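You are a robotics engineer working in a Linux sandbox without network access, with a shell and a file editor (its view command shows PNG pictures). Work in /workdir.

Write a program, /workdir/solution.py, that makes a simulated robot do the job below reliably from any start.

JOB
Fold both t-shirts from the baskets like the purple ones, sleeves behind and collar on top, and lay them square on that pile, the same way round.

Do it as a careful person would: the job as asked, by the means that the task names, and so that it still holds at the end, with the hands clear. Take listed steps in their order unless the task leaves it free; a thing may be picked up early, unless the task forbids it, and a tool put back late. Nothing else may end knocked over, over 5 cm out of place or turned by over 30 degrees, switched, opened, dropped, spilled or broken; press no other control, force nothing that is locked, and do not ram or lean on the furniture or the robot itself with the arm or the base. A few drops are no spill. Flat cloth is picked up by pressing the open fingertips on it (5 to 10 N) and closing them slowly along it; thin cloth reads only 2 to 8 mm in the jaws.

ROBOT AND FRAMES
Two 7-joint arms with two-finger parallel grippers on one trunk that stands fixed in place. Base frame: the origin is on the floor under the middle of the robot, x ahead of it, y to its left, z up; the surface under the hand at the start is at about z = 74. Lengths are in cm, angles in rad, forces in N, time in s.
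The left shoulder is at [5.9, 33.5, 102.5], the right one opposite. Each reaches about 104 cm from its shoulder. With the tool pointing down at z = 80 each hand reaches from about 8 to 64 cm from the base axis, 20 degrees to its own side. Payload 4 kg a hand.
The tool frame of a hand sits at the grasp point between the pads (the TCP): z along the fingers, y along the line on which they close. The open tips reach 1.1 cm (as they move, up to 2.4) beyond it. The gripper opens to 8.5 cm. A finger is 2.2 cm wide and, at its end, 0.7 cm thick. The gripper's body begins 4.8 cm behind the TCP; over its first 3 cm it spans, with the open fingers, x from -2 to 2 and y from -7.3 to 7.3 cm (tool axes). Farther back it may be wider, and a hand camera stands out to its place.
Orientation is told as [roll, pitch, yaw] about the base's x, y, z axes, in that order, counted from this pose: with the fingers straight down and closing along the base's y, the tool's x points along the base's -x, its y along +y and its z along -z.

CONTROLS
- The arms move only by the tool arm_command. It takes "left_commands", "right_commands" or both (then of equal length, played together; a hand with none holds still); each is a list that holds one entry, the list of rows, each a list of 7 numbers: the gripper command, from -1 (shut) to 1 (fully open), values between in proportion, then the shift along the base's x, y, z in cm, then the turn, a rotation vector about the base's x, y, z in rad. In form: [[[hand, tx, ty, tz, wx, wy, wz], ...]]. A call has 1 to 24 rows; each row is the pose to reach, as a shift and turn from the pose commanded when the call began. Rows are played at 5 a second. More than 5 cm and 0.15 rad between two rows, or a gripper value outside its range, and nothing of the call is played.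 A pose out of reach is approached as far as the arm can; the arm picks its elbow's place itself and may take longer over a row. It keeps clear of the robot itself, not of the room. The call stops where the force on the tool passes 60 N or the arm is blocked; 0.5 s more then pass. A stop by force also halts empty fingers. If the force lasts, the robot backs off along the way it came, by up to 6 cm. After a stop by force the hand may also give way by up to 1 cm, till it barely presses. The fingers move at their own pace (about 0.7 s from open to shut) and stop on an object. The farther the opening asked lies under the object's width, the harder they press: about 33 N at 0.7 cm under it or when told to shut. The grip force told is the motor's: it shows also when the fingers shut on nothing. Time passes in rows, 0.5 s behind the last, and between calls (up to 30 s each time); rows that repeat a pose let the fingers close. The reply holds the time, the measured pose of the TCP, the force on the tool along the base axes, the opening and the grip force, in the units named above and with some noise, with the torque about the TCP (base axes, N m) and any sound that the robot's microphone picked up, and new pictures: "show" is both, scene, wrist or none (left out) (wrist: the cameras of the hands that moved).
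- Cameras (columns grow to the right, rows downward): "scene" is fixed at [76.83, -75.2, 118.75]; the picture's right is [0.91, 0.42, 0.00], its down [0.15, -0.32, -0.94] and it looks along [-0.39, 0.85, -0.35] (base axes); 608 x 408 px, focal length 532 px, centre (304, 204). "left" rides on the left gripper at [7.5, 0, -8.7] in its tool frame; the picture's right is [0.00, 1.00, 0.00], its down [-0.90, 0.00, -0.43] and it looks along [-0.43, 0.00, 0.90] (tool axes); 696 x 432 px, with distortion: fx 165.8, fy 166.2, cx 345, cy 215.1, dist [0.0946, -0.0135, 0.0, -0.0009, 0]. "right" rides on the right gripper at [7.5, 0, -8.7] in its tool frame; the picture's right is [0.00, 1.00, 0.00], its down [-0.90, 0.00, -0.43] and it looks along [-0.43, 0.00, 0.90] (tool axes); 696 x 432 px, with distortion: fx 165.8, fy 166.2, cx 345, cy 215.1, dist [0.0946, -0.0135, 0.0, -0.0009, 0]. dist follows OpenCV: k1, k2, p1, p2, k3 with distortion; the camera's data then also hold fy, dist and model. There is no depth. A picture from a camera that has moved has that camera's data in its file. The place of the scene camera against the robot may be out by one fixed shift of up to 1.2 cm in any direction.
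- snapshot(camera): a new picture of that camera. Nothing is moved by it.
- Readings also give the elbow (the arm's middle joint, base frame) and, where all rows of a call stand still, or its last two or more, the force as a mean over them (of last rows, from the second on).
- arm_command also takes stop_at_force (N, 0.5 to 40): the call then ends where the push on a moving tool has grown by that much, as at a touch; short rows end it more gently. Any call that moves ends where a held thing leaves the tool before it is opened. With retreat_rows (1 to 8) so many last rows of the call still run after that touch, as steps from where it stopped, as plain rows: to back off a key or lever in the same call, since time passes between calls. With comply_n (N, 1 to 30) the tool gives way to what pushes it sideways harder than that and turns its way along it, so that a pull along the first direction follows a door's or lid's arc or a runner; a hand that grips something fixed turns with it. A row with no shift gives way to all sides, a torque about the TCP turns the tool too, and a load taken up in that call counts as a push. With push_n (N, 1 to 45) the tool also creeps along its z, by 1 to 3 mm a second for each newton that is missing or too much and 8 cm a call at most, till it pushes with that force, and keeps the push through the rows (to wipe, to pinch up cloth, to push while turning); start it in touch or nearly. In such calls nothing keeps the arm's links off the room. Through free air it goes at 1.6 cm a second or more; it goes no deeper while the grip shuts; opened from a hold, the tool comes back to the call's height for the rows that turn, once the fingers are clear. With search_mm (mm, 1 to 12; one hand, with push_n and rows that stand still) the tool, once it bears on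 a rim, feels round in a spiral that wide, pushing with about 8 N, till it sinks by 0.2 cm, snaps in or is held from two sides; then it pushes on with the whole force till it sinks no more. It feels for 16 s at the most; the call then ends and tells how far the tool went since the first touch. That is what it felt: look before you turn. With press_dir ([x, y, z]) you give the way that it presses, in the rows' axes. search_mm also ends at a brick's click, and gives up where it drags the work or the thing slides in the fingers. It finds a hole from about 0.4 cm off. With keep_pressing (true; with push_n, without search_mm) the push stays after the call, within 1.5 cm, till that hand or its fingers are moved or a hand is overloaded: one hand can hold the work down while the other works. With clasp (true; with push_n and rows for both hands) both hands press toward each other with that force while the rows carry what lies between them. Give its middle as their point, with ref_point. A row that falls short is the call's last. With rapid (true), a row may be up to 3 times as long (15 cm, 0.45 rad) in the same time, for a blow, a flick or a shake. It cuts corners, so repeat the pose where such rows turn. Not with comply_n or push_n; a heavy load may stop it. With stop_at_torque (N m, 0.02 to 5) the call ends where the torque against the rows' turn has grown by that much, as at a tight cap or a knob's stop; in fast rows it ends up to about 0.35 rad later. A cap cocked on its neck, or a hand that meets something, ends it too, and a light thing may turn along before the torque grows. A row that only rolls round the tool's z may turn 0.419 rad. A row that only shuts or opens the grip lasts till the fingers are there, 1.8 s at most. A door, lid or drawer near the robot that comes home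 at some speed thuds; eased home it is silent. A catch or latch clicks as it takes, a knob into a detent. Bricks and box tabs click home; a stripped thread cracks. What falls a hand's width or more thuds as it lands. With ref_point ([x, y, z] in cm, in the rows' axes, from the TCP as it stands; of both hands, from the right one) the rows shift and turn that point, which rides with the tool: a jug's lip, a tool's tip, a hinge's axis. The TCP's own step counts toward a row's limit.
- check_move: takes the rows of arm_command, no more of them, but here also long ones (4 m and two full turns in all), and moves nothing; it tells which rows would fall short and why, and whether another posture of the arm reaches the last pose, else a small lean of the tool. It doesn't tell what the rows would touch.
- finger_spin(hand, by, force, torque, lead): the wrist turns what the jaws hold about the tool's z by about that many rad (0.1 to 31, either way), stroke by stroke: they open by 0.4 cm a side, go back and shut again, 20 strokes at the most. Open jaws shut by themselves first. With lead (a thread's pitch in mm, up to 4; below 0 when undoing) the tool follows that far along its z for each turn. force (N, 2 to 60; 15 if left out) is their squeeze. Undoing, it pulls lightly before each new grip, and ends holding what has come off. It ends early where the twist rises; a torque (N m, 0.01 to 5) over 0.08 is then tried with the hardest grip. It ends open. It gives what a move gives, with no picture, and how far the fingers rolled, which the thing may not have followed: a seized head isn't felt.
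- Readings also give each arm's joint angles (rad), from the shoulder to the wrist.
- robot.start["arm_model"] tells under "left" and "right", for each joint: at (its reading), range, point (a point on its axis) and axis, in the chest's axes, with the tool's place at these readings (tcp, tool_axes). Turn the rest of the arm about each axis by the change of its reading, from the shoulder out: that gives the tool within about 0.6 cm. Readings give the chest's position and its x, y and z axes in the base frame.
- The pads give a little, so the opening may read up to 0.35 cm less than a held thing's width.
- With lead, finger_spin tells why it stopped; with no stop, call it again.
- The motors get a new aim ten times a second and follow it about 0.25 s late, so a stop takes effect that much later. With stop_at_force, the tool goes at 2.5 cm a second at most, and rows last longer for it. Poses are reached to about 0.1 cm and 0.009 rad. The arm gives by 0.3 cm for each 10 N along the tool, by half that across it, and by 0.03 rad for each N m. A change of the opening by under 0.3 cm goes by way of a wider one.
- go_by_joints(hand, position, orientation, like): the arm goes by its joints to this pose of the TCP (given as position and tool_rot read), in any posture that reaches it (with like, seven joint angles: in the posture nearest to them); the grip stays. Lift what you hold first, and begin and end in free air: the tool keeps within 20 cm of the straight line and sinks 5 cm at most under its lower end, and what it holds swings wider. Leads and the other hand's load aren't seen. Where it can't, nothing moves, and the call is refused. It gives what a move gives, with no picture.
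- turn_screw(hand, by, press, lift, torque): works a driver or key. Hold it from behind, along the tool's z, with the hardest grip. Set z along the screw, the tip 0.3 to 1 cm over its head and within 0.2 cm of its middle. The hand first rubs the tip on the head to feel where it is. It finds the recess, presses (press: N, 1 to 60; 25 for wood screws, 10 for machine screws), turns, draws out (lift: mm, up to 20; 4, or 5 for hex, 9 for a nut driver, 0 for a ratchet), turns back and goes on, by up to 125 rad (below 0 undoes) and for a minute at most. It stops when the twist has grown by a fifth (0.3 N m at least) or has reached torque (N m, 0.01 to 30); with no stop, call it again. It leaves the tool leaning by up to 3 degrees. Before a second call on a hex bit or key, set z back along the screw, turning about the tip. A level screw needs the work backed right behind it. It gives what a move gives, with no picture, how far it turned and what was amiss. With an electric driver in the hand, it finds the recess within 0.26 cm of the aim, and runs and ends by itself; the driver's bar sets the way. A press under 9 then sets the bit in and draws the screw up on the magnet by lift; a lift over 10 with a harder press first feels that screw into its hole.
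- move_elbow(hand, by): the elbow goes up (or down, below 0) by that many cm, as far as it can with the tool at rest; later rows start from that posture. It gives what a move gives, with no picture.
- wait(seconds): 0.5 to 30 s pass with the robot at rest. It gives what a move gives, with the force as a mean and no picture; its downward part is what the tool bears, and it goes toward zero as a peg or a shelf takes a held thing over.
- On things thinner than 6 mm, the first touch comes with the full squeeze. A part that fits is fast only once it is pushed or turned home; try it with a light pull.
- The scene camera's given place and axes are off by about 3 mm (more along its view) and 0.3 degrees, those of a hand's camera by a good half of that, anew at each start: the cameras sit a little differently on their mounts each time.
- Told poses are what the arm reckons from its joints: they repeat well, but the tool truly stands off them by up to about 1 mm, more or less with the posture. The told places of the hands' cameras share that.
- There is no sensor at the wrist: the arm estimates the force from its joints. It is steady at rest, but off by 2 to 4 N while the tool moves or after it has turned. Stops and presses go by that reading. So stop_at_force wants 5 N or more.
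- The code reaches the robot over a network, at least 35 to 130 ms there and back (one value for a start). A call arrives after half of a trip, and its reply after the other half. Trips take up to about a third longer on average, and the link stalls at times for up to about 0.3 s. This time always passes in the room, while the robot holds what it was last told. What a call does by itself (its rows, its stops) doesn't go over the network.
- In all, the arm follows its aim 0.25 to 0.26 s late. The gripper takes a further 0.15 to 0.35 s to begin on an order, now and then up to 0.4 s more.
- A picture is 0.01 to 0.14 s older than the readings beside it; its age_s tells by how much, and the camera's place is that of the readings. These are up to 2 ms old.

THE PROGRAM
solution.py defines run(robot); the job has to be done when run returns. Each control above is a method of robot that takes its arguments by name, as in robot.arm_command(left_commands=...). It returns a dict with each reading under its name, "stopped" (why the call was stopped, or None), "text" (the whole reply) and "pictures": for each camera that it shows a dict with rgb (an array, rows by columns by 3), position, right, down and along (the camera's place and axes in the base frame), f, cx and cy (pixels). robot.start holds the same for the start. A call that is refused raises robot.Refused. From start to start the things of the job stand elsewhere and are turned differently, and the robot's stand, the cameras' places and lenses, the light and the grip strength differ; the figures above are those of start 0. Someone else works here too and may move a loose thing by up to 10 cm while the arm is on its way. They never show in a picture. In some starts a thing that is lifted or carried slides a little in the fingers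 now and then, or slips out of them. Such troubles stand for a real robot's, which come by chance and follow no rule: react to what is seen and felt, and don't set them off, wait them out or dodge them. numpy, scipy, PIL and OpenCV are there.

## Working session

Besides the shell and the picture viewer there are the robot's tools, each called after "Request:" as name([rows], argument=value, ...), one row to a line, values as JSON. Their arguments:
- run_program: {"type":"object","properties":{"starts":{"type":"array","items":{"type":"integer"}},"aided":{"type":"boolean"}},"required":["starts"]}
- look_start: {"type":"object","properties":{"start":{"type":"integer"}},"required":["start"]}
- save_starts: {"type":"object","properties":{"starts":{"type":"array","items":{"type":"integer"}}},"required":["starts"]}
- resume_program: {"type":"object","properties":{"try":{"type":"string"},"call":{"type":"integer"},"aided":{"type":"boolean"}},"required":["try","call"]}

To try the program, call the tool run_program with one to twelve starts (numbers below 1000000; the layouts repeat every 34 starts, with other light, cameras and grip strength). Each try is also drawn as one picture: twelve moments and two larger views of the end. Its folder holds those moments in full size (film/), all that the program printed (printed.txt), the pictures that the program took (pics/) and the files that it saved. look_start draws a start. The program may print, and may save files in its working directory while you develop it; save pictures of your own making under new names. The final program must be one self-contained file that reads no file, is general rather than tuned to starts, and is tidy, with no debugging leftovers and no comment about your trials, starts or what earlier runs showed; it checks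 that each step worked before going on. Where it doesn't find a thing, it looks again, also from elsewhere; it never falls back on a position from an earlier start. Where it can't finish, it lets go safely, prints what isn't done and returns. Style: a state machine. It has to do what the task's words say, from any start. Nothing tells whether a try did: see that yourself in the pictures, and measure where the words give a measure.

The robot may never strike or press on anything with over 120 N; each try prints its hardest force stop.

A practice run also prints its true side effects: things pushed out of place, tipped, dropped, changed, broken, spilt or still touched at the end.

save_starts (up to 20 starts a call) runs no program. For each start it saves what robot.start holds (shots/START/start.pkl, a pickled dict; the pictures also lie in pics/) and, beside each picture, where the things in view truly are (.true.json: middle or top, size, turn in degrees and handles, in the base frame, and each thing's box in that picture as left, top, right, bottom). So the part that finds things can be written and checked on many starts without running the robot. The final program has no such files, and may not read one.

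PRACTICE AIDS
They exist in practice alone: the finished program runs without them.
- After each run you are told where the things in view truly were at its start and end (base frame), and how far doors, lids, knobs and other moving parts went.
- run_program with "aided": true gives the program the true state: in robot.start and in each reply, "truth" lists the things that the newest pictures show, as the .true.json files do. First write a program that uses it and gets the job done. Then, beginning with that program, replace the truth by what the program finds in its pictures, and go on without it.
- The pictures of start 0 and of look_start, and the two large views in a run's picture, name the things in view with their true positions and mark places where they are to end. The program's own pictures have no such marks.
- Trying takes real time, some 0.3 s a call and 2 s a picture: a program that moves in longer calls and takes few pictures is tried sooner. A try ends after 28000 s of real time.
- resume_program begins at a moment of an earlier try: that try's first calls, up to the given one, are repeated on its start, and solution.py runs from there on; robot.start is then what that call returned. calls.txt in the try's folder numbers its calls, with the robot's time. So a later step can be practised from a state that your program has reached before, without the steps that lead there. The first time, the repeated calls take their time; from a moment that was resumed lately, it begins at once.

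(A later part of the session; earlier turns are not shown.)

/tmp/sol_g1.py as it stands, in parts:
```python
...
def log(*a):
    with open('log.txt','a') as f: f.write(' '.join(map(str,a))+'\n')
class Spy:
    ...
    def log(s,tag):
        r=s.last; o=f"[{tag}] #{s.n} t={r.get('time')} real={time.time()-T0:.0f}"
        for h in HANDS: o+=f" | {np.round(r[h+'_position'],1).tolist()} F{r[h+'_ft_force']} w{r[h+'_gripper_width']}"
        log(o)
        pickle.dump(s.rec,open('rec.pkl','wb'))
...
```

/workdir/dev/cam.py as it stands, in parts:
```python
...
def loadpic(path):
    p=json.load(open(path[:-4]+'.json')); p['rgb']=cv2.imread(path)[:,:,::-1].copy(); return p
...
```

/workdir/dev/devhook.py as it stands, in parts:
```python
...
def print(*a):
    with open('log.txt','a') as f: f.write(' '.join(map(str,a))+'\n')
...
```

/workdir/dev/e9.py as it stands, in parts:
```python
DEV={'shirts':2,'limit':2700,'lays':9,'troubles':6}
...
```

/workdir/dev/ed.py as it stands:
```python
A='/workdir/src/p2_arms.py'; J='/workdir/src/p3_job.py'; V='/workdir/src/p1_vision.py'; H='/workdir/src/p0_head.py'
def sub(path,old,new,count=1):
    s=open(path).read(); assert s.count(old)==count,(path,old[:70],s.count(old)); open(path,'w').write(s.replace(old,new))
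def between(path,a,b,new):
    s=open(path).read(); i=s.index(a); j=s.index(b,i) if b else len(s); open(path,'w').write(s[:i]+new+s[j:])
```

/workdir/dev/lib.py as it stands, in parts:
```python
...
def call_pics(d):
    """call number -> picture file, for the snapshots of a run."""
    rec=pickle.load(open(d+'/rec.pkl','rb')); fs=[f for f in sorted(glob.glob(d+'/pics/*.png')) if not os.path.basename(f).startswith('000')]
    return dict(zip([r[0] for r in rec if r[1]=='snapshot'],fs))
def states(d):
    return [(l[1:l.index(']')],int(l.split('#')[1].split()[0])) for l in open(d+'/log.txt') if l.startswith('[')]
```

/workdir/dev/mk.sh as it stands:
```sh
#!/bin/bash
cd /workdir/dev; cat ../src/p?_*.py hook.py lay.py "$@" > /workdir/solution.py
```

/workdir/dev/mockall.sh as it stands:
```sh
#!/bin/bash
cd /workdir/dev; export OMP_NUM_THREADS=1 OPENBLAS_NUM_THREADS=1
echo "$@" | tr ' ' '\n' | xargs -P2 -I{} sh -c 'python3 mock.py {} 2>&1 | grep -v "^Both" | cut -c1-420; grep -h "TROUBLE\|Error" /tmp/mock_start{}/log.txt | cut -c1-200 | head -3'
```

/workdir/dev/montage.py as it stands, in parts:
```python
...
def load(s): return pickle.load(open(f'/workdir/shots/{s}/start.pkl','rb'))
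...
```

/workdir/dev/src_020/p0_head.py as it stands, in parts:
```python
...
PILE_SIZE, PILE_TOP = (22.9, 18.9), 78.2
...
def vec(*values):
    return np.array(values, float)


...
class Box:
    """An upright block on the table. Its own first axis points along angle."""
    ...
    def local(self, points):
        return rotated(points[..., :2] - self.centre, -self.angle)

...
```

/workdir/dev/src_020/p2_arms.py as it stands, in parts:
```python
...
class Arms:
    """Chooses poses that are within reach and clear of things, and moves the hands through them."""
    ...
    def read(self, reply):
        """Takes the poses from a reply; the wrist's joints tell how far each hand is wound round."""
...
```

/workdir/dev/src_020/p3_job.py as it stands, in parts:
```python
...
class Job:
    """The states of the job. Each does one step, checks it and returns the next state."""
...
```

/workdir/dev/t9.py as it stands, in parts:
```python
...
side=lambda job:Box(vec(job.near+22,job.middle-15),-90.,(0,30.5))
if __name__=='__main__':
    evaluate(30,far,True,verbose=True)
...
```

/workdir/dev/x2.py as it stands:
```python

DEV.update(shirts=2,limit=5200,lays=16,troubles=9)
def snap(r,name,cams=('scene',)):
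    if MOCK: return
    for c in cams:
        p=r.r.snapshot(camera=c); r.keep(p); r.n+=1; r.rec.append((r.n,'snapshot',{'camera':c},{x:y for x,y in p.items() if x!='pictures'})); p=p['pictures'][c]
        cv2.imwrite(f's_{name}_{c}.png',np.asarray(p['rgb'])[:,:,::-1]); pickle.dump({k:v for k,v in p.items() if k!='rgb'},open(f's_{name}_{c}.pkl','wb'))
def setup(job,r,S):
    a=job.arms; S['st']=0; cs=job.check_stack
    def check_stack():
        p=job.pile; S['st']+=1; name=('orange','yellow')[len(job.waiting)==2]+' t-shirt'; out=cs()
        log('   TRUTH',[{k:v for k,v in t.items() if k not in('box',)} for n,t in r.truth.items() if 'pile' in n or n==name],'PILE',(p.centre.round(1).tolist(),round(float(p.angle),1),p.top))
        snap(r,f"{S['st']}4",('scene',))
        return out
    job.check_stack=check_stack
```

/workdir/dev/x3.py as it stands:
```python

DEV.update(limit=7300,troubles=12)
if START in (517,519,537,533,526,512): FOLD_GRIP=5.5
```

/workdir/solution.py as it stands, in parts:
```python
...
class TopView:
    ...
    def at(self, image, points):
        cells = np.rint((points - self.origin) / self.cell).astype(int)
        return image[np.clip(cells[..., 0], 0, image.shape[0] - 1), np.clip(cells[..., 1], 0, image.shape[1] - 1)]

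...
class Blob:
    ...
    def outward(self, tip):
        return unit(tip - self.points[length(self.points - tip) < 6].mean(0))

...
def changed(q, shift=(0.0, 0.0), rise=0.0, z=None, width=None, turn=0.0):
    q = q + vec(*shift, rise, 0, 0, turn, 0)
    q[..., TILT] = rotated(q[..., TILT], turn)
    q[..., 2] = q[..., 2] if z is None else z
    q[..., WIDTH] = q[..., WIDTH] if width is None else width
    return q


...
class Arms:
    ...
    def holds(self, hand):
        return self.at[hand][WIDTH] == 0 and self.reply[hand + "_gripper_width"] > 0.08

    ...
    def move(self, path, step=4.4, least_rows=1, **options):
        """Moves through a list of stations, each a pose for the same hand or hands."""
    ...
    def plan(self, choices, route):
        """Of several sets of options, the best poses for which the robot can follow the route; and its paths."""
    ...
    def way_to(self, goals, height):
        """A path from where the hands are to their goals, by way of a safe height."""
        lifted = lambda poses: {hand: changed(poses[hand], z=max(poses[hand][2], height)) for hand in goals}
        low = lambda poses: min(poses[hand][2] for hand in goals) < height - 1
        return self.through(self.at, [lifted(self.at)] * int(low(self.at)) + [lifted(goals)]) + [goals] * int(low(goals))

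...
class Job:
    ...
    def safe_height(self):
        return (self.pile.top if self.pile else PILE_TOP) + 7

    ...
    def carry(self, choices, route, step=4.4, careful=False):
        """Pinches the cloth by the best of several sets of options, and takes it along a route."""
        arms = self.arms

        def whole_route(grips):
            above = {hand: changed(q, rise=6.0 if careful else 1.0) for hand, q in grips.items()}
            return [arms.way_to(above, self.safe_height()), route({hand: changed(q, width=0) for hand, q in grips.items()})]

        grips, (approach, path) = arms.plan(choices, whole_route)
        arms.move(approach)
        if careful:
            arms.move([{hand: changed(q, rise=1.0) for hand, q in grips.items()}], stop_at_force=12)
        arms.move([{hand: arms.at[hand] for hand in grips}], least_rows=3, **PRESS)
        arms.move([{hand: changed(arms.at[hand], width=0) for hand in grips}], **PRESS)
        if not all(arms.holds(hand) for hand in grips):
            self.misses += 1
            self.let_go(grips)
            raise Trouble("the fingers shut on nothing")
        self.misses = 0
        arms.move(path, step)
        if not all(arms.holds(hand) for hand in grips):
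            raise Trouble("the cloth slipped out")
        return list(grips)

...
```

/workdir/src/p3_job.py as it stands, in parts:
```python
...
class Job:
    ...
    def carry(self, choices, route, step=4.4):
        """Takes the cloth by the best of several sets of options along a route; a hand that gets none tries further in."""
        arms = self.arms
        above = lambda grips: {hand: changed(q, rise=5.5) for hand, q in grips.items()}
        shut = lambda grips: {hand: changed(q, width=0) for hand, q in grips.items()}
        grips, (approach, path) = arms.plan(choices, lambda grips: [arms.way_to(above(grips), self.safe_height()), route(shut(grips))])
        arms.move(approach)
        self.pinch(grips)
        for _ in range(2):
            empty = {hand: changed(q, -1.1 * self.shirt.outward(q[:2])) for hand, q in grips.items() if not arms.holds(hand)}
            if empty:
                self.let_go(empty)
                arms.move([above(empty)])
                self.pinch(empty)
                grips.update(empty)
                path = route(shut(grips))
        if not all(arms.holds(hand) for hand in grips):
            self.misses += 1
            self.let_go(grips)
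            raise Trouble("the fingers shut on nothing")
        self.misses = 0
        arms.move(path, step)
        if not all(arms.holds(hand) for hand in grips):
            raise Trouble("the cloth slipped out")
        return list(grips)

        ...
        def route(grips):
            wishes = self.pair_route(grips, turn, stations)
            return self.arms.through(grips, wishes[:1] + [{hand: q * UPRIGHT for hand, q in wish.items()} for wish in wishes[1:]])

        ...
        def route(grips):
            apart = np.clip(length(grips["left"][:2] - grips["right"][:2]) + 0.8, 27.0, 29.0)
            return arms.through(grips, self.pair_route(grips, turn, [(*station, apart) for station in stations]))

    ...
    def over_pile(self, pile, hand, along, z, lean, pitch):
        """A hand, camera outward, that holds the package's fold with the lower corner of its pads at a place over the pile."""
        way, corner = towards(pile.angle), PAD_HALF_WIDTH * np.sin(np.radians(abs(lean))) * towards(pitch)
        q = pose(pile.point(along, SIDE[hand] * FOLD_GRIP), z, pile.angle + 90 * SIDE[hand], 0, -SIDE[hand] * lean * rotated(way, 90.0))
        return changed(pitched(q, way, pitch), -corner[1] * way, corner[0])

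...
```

```bash
cd /workdir/dev; cat > v31.py <<'E'
from lib import *
cases=[]
for d in sorted(glob.glob('/workdir/runs/020_start*')+glob.glob('/workdir/runs/019_start*')):
    L=open(d+'/log.txt').read().split('\n'); cp=call_pics(d)
    for i,l in enumerate(L):
        if l.startswith('   pile') and L[i+1].startswith(('[stack]','[next_shirt]')):
            n=int(l.split()[1]); top=float(l.split()[4]); tr=eval(l[l.index('true')+5:])
            if n in cp and n-1 in cp and top<82: cases.append((d[-12:]+L[i+1][:3],top,[loadpic(cp[n-1]),loadpic(cp[n])],tr))
pickle.dump(cases,open('/tmp/pilecases.pkl','wb')); print(len(cases))
E
python3 v31.py; cat > v32.py <<'E'
from lib import *
np.set_printoptions(linewidth=200,precision=2,suppress=True)
cases=pickle.load(open('/tmp/pilecases.pkl','rb'))
def ev(sel,top_of,f=find_pile):
    E=[]
    for name,top,pics,tr in cases:
        if not sel(top): continue
        (b,ab),(t,at)=tr; B=Box(np.array(t),at,PILE_SIZE,top_of(top)); mid=(np.array(b)+t)/2
        g=f(pics,replace(B,centre=B.centre+vec(.33,.41)),2.1,9)
        E.append([*B.local(g.centre),g.angle-at,g.angle-(at+ab)/2] if g else [np.nan]*4)
    E=np.array(E); return 'n',len(E),'fail',np.isnan(E[:,0]).sum(),'mean',np.nanmean(E,0),'sd',np.nanstd(E,0),'max',np.nanmax(np.abs(E),0)
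if __name__=='__main__':
    print('first',*ev(lambda t:t<79,lambda t:t))
    for top in (81.2,80.2,79.2,78.2): print('second',top,*ev(lambda t:t>79,lambda t:top))
E
python3 v32.py
```

```text
34
first n 12 fail 0 mean [-0.09  0.31  0.04  1.42] sd [0.27 0.17 1.46 1.43] max [0.76 0.61 2.5  4.  ]
second 81.2 n 22 fail 0 mean [-0.09  0.6  -1.27  0.07] sd [0.33 0.22 1.43 1.55] max [0.89 0.94 3.5  4.5 ]
second 80.2 n 22 fail 0 mean [ 0.09  0.52 -1.    0.34] sd [0.31 0.18 1.37 1.26] max [0.74 0.94 3.5  3.  ]
second 79.2 n 22 fail 0 mean [ 0.41  0.51 -2.41 -1.07] sd [0.24 0.17 1.22 1.14] max [0.78 0.8  5.   3.5 ]
second 78.2 n 22 fail 0 mean [ 0.37  0.54 -2.45 -1.11] sd [0.35 0.2  1.36 1.23] max [1.09 0.9  5.5  4.  ]
```

```bash
cd /workdir/dev; cat > /tmp/edC.py <<'E'
import sys; sys.path.insert(0,'/workdir/dev')
from ed import *
between(J,'        over = lambda along, rise, share:','        def route(grips):\n            lifts','''        collar_top = PILE_TOP + 0.3 * (pile.top - PILE_TOP)

        def over(along, rise, share):
            z = pile.top + rise + share * (collar_top - pile.top)
            return {hand: self.over_pile(pile, hand, along, z, lean, last + share * (first - last)) for hand, (lean, first, last) in stance.items()}

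        lay = [over(span / 2 + beyond, span + 3 + pile.top - collar_top, 1), over(span / 2 + beyond, span - 3, 1), over(beyond / 2, span / 2, 0.5),
               over(4.3 - span / 2, 4.2, 0), over(1.1 - span / 2, 2.0, 0)]

''')
E
python3 /tmp/edC.py; echo "DEV.update(limit=7300,troubles=12)" > x3.py; bash mk.sh e9.py x2.py x3.py; cat mock.py | head -80; time bash mockall.sh 545 574 552 562
```

```text
"""Kinematics-only stand-in for the robot: dry-runs motion code."""
import numpy as np, pickle, json, sys, os, runpy
from scipy.spatial.transform import Rotation as Rot
exec(open('/workdir/dev/lay.py').read())
RT=np.diag([-1.,1.,-1.])
def rv(v):
    a=np.linalg.norm(v)
    if a<1e-12: return np.eye(3)
    k=v/a; K=np.array([[0,-k[2],k[1]],[k[2],0,-k[0]],[-k[1],k[0],0]])
    return np.eye(3)+np.sin(a)*K+(1-np.cos(a))*K@K
class Arm:
    def __init__(s,m,chest):
        s.at=np.array(m['at']); s.pt=np.array(m['point'])+chest; s.ax=np.array(m['axis']); s.ax/=np.linalg.norm(s.ax,axis=1)[:,None]
        s.rng=np.array(m['range']); s.tcp=np.array(m['tcp'])+chest; s.R=Rot.from_matrix(np.array(m['tool_axes']).T).as_matrix(); s.j=s.at.copy()
    def fk(s,j):
        R=np.eye(3); t=np.zeros(3); P=[]; Z=[]
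        for i in range(7):
            P.append(R@s.pt[i]+t); Z.append(R@s.ax[i]); Q=rv(s.ax[i]*(j[i]-s.at[i]))
            t=t+R@(s.pt[i]-Q@s.pt[i]); R=R@Q
        return R@s.tcp+t,R@s.R,np.array(P),np.array(Z)
    def ik(s,p,R,j=None,its=30,pull=0.0):
        j=s.j.copy() if j is None else j.copy()
        for it in range(its):
            c,M,P,Z=s.fk(j); e=np.r_[p-c,30*Rot.from_matrix(R@M.T).as_rotvec()]
            if it>1 and np.linalg.norm(e)<0.02: break
            J=np.vstack([np.cross(Z,c-P).T,30*Z.T]); Ji=J.T@np.linalg.inv(J@J.T+0.5*np.eye(6))
            d=Ji@e
            if it<2: d+=(np.eye(7)-Ji@J)@(-pull*np.array([0,0,1,0,1,0,0])*j)
            d*=min(1,0.3/max(np.abs(d).max(),1e-9)); j=np.clip(j+d,s.rng[:,0],s.rng[:,1])
        c,M,P,Z=s.fk(j)
        return j,np.linalg.norm(p-c),Rot.from_matrix(R@M.T).magnitude()
class Refused(Exception): pass
def segd(a,b,c,d):
    t=np.linspace(0,1,9)[:,None]; X=a+(b-a)*t; Y=c+(d-c)*t
    return np.linalg.norm(X[:,None]-Y[None],axis=2).min()
class Mock:
    Refused=Refused
    def __init__(s,n):
        s.start=pickle.load(open(f'/workdir/shots/{n%34}/start.pkl','rb')); th={}
        for c in ('scene','right','left'):
            for t in json.load(open(f'/workdir/shots/{n%34}/pics/000_{c}.true.json'))['things']: th[t['name']]=t
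        s.th=th; s.start['truth']=list(th.values())
        s.arm={h:Arm(s.start['arm_model'][h],np.array(s.start['chest position'])) for h in ('left','right')}
        s.g={'left':1,'right':1}; s.t=0; s.warn=set(); s.wall=LAYOUT[n%34]['pile'][1]+17; s.n=0; s.W={}; s.J2={}
    def reply(s,stopped=None,text=''):
        r={'time':round(s.t,1),'stopped':stopped,'text':text,'pictures':s.start['pictures'],'truth':s.start['truth']}
        for h,a in s.arm.items():
            p,R,P,Z=a.fk(a.j)
            r.update({h+'_position':p.round(2).tolist(),h+'_tool_rot':Rot.from_matrix(R@RT.T).as_euler('xyz').round(3).tolist(),h+'_ft_force':[0,0,0],
              h+'_gripper_width':round(max(0.4,4.25*(1+s.g[h])),2),h+'_finger_force':20 if s.g[h]<-0.9 else 0,h+'_elbow':P[3].round(1).tolist(),h+'_joint angles':a.j.round(3).tolist()})
        return r
    def segs(s,h):
        p,R,P,Z=s.arm[h].fk(s.arm[h].j)
        return [(P[1],P[3],5),(P[3],P[5],4.7),(P[5],p-12*R[:,2],4.7),(p-12*R[:,2],p-2*R[:,2],3.5),(p+R@[7.5,0,-8.7],p+R@[5,0,-12],2.2)]
    def check(s):
        L,Rr=s.segs('left'),s.segs('right')
        d=min(segd(a,b,c,e)-r-q for a,b,r in L for c,e,q in Rr)
        if d<1: s.warn.add(f"call {s.n}: arms close {d:.0f}")
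        w=[max(a[1],b[1])+(r+2 if i<2 else r)-s.wall-3 for i,(a,b,r) in enumerate(L)]
        for h in s.arm:
            j=s.arm[h].j
            if j[1]<0.0: s.J2[s.n]=min(s.J2.get(s.n,0),round(float(j[1]),2))
        if max(w)>0: s.W[s.n]=max(s.W.get(s.n,(0,0)),(round(max(w),1),int(np.argmax(w))))
        for S in (L,Rr):
            if min(min(a[2],b[2])-r for a,b,r in S[:3]+S[4:])<75: s.warn.add(f'call {s.n}: table')
    def arm_command(s,left_commands=None,right_commands=None,**kw):
        s.n+=1; C={h:np.array(c[0]) for h,c in (('left',left_commands),('right',right_commands)) if c}; B={}
        k=3 if kw.get('rapid') else 1
        for h,c in C.items():
            if not 1<=len(c)<=24: raise Refused('rows')
            prev=np.zeros(7)
            for r in c:
                if np.linalg.norm(r[1:4]-prev[1:4])>5*k or Rot.from_matrix(rv(r[4:])@rv(prev[4:]).T).magnitude()>0.15*k or abs(r[0])>1: raise Refused('step')
                prev=r
            B[h]=s.arm[h].fk(s.arm[h].j)[:2]
        for i in range(len(c)):
            s.t+=0.2
            for h,c in C.items():
                a=s.arm[h]; a.j,e,w=a.ik(B[h][0]+c[i,1:4],rv(c[i,4:])@B[h][1]); s.g[h]=c[i,0]
                if e>0.5 or w>0.03:
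545 t 378 calls 170 j2 {} gbj 13 [] wall {}
574 t 403 calls 181 j2 {34: -0.02, 115: -0.02} gbj 14 [] wall {}
552 t 415 calls 186 j2 {} gbj 13 [] wall {}
562 t 428 calls 197 j2 {} gbj 17 [] wall {}
real	2m5.057s
user	3m38.244s
sys	0m11.518s
```

```bash
cd /workdir/dev; cat > x4.py <<'E'

_p=Job.pinch; _h=Arms.holds; FL={'n':0}
def pinch(self,g):
    FL['n']+=1; FL['miss']=list(g)[-1] if FL['n']%2 else None; _p(self,g)
Job.pinch=pinch
Arms.holds=lambda s,h:_h(s,h) and FL.get('miss')!=h
DEV['shirts']=1
E
bash mk.sh e9.py x2.py x3.py x4.py; bash mockall.sh 545 574; grep -c . /tmp/mock_start545/log.txt; grep "^\[" /tmp/mock_start545/log.txt | cut -c1-60; bash mk.sh e9.py x2.py x3.py
```

```text
545 t 229 calls 120 j2 {} gbj 6 ['call 58: arms close -0'] wall {}
574 t 239 calls 124 j2 {49: -0.02} gbj 5 [] wall {}
26
[survey] #0 t=0.0 real=0 | [46.3, 36.5, 107.3] F[0.0, 0.0, 0
[make_room] #4 t=6.1 real=0 | [52.5, 29.5, 112.3] F[0, 0, 0]
[next_shirt] #14 t=18.9 real=0 | [44.0, 45.0, 108.4] F[0, 0,
[lay_by_one_end] #16 t=20.1 real=1 | [49.0, 41.5, 105.2] F[0
[inspect] #31 t=46.8 real=2 | [46.0, 15.9, 85.9] F[0, 0, 0] 
[lay_by_two_ends] #34 t=49.4 real=2 | [54.0, 13.9, 111.2] F[
[inspect] #47 t=71.4 real=6 | [45.1, 23.4, 89.9] F[0, 0, 0] 
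[lay_by_hem] #50 t=73.9 real=6 | [54.0, 13.9, 111.2] F[0, 0,
[inspect] #63 t=96.1 real=9 | [83.2, 16.8, 85.4] F[0, 0, 0] 
[fold_sides] #66 t=98.7 real=9 | [54.0, 13.9, 111.2] F[0, 0,
[fold_across] #97 t=141.7 real=21 | [54.0, 13.9, 111.2] F[0,
[check_package] #109 t=162.1 real=24 | [47.4, 10.6, 87.0] F[
[fetch_pile] #114 t=169.6 real=24 | [46.3, 13.9, 103.2] F[0,
[stack] #130 t=184.5 real=28 | [57.5, 44.4, 106.1] F[0, 0, 0
[check_stack] #143 t=210.1 real=29 | [70.4, 31.0, 89.1] F[0,
[return_pile] #147 t=215.6 real=30 | [73.3, 37.0, 106.7] F[0
[next_shirt] #162 t=229.3 real=32 | [57.3, 44.3, 106.1] F[0,
[end] #162 t=229.3 real=32 | [57.3, 44.3, 106.1] F[0, 0, 0] 
```

```bash
cd /workdir/dev; python3 - <<'E'
import pickle,numpy as np
np.set_printoptions(precision=2,suppress=True,linewidth=200)
for n,k,kw,rep in pickle.load(open('/tmp/mock_start545/rec.pkl','rb')):
    if 64<=n<=84 and 'left_position' in rep: print(n,k,[x for x in kw if 'comm' in x],np.round(rep['left_position']),np.round(rep['left_tool_rot'],1),np.round(rep['right_position']),np.round(rep['right_tool_rot'],1),np.round(rep['left_elbow']),np.round(rep['right_elbow']))
E
sed -n 80,140p mock.py
```

```text
64 arm_command ['left_commands', 'right_commands'] [ 54.  14. 111.] [ 0.   0.2 -3.1] [ 54.  -8. 111.] [-0.   0.2 -3.1] [ 21.  28. 141.] [ 22. -25. 140.]
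65 snapshot [] [ 54.  14. 111.] [ 0.   0.2 -3.1] [ 54.  -8. 111.] [-0.   0.2 -3.1] [ 21.  28. 141.] [ 22. -25. 140.]
66 snapshot [] [ 54.  14. 111.] [ 0.   0.2 -3.1] [ 54.  -8. 111.] [-0.   0.2 -3.1] [ 21.  28. 141.] [ 22. -25. 140.]
68 arm_command ['left_commands', 'right_commands'] [79. 17. 82.] [ 0.   0.4 -3.1] [52. 24. 82.] [0.  0.3 3.1] [ 40.  23. 125.] [ 27.  -2. 121.]
69 arm_command ['left_commands', 'right_commands'] [79. 17. 78.] [0.  0.4 3.1] [52. 24. 78.] [ 0.   0.3 -3.1] [ 41.  22. 123.] [ 27.  -1. 119.]
70 arm_command ['left_commands', 'right_commands'] [79. 17. 78.] [0.  0.4 3.1] [52. 24. 78.] [ 0.   0.3 -3.1] [ 41.  22. 123.] [ 27.  -1. 119.]
71 arm_command ['left_commands', 'right_commands'] [79. 17. 78.] [0.  0.4 3.1] [52. 24. 78.] [ 0.   0.3 -3.1] [ 41.  22. 123.] [ 27.  -1. 119.]
72 arm_command ['right_commands'] [79. 17. 78.] [0.  0.4 3.1] [52. 23. 85.] [-0.4  0.5  3. ] [ 41.  22. 123.] [ 21.  -6. 130.]
73 arm_command ['right_commands'] [79. 17. 78.] [0.  0.4 3.1] [52. 23. 82.] [-0.   0.3  3.1] [ 41.  22. 123.] [ 27.  -2. 123.]
74 arm_command ['right_commands'] [79. 17. 78.] [0.  0.4 3.1] [52. 23. 78.] [-0.   0.3 -3.1] [ 41.  22. 123.] [ 27.  -2. 121.]
75 arm_command ['right_commands'] [79. 17. 78.] [0.  0.4 3.1] [52. 23. 78.] [-0.   0.3 -3.1] [ 41.  22. 123.] [ 27.  -2. 121.]
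76 arm_command ['right_commands'] [79. 17. 78.] [0.  0.4 3.1] [52. 23. 78.] [-0.   0.3 -3.1] [ 41.  22. 123.] [ 27.  -2. 121.]
77 arm_command ['left_commands', 'right_commands'] [79.  5. 78.] [-0.4  0.5  2.9] [52.  3. 78.] [-0.5  0.3  3. ] [ 38.   8. 114.] [ 34. -22. 132.]
78 arm_command ['left_commands', 'right_commands'] [79.  5. 86.] [-0.4  0.5  2.9] [52.  3. 86.] [-0.5  0.3  3. ] [ 36.   8. 119.] [ 30. -26. 136.]
79 arm_command ['left_commands', 'right_commands'] [ 54.  14. 111.] [-0.   0.2 -3.1] [ 54.  -8. 111.] [-0.   0.2  3.1] [ 20.  25. 141.] [ 25. -28. 140.]
80 go_by_joints [] [ 54.  14. 111.] [-0.   0.2 -3.1] [ 54.  -8. 111.] [-0.   0.2 -3.1] [ 20.  25. 141.] [ 22. -24. 140.]
81 snapshot [] [ 54.  14. 111.] [-0.   0.2 -3.1] [ 54.  -8. 111.] [-0.   0.2 -3.1] [ 20.  25. 141.] [ 22. -24. 140.]
82 snapshot [] [ 54.  14. 111.] [-0.   0.2 -3.1] [ 54.  -8. 111.] [-0.   0.2 -3.1] [ 20.  25. 141.] [ 22. -24. 140.]
84 arm_command ['left_commands', 'right_commands'] [ 52. -17.  82.] [ 0.1  0.4 -3.1] [ 80. -12.  82.] [-0.   0.4  3.1] [ 21.   3. 128.] [ 41. -21. 123.]
                if e>0.5 or w>0.03:
                    s.warn.add(f'call {s.n}: {h} short by {e:.1f} {w:.2f} j={a.j.round(2)}'); return s.reply(text='short by')
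            s.check()
        s.t+=0.55
        return s.reply()
    def check_move(s,left_commands=None,right_commands=None):
        for h,c in (('left',left_commands),('right',right_commands)):
            if c:
                c=np.array(c[0]); d=np.linalg.norm(np.diff(np.vstack([np.zeros(3),c[:,1:4]]),axis=0),axis=1).sum()
                if d>400 or len(c)>=24: s.warn.add(f'check {s.n}: {d:.0f} cm {len(c)} rows')
        return {'text':'every row is in reach','stopped':None}
    def go_by_joints(s,hand,position,orientation,like):
        s.n+=1; s.t+=2; s.G=getattr(s,'G',0)+1; a=s.arm[hand]; R=Rot.from_euler('xyz',orientation).as_matrix()@RT
        a.j,e,w=a.ik(np.array(position),R,np.array(like),100)
        if e>0.5: s.warn.add(f'call {s.n}: gbj fail')
        return s.reply()
    def move_elbow(s,hand,by):
        s.n+=1; s.t+=1.5; s.warn.add(f'call {s.n}: move_elbow'); a=s.arm[hand]; p,R=a.fk(a.j)[:2]
        for it in range(200):
            c,M,P,Z=a.fk(a.j); n=np.linalg.svd(np.vstack([np.cross(Z,c-P).T,30*Z.T]))[2][-1]
            dz=a.fk(a.j+0.01*n)[2][3,2]-a.fk(a.j-0.01*n)[2][3,2]
            if abs(dz)<0.004: break
            a.j=a.ik(p,R,a.j+0.03*n*np.sign(dz*by))[0]
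        return s.reply()
    def snapshot(s,camera): return s.reply()
    def wait(s,seconds): s.t+=seconds; return s.reply()
if __name__=='__main__':
    for n in map(int,sys.argv[1:]):
        d=f'/tmp/mock_start{n}'; os.makedirs(d,exist_ok=True); os.chdir(d)
        if os.path.exists('log.txt'): os.remove('log.txt')
        m=Mock(n)
        try: runpy.run_path('/workdir/solution.py')['run'](m)
        except Exception as e:
            import traceback; print(''.join(traceback.format_exc().splitlines(True)[-7:]))
        print(n,'t',round(m.t),'calls',m.n,'j2',m.J2,'gbj',getattr(m,'G',0),sorted(m.warn),'wall',{k:(float(a),b) for k,(a,b) in m.W.items()})
```

```bash
cd /workdir/dev; cat > /tmp/edD.py <<'E'
import sys; sys.path.insert(0,'/workdir/dev')
from ed import *
between(J,'        above = lambda grips: {hand: changed(q, rise=5.5)','        if not all(arms.holds(hand) for hand in grips):\n            self.misses','''        shut = lambda grips: {hand: changed(q, width=0) for hand, q in grips.items()}

        def whole_route(grips):
            return [arms.way_to({hand: changed(q, rise=5.5) for hand, q in grips.items()}, self.safe_height()), route(shut(grips))]

        grips, (approach, path) = arms.plan(choices, whole_route)
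        arms.move(approach)
        self.pinch(grips)
        for _ in range(2):
            empty = {hand: changed(q, -1.1 * self.shirt.outward(q[:2])) for hand, q in grips.items() if not arms.holds(hand)}
            if empty:
                arms.move([{hand: changed(q, z=arms.at[hand][2] + 2.5) for hand, q in empty.items()}], least_rows=3)
                self.pinch(empty)
                grips.update(empty)
                path = route(shut(grips))
''')
E
python3 /tmp/edD.py; bash mk.sh e9.py x2.py x3.py x4.py; bash mockall.sh 545 574;  bash mk.sh e9.py x2.py x3.py; tail -3 ../solution.py
```

```text
545 t 220 calls 114 j2 {} gbj 7 [] wall {}
574 t 228 calls 117 j2 {46: -0.02} gbj 5 [] wall {}
        return out
    job.check_stack=check_stack
DEV.update(limit=7300,troubles=12)
```

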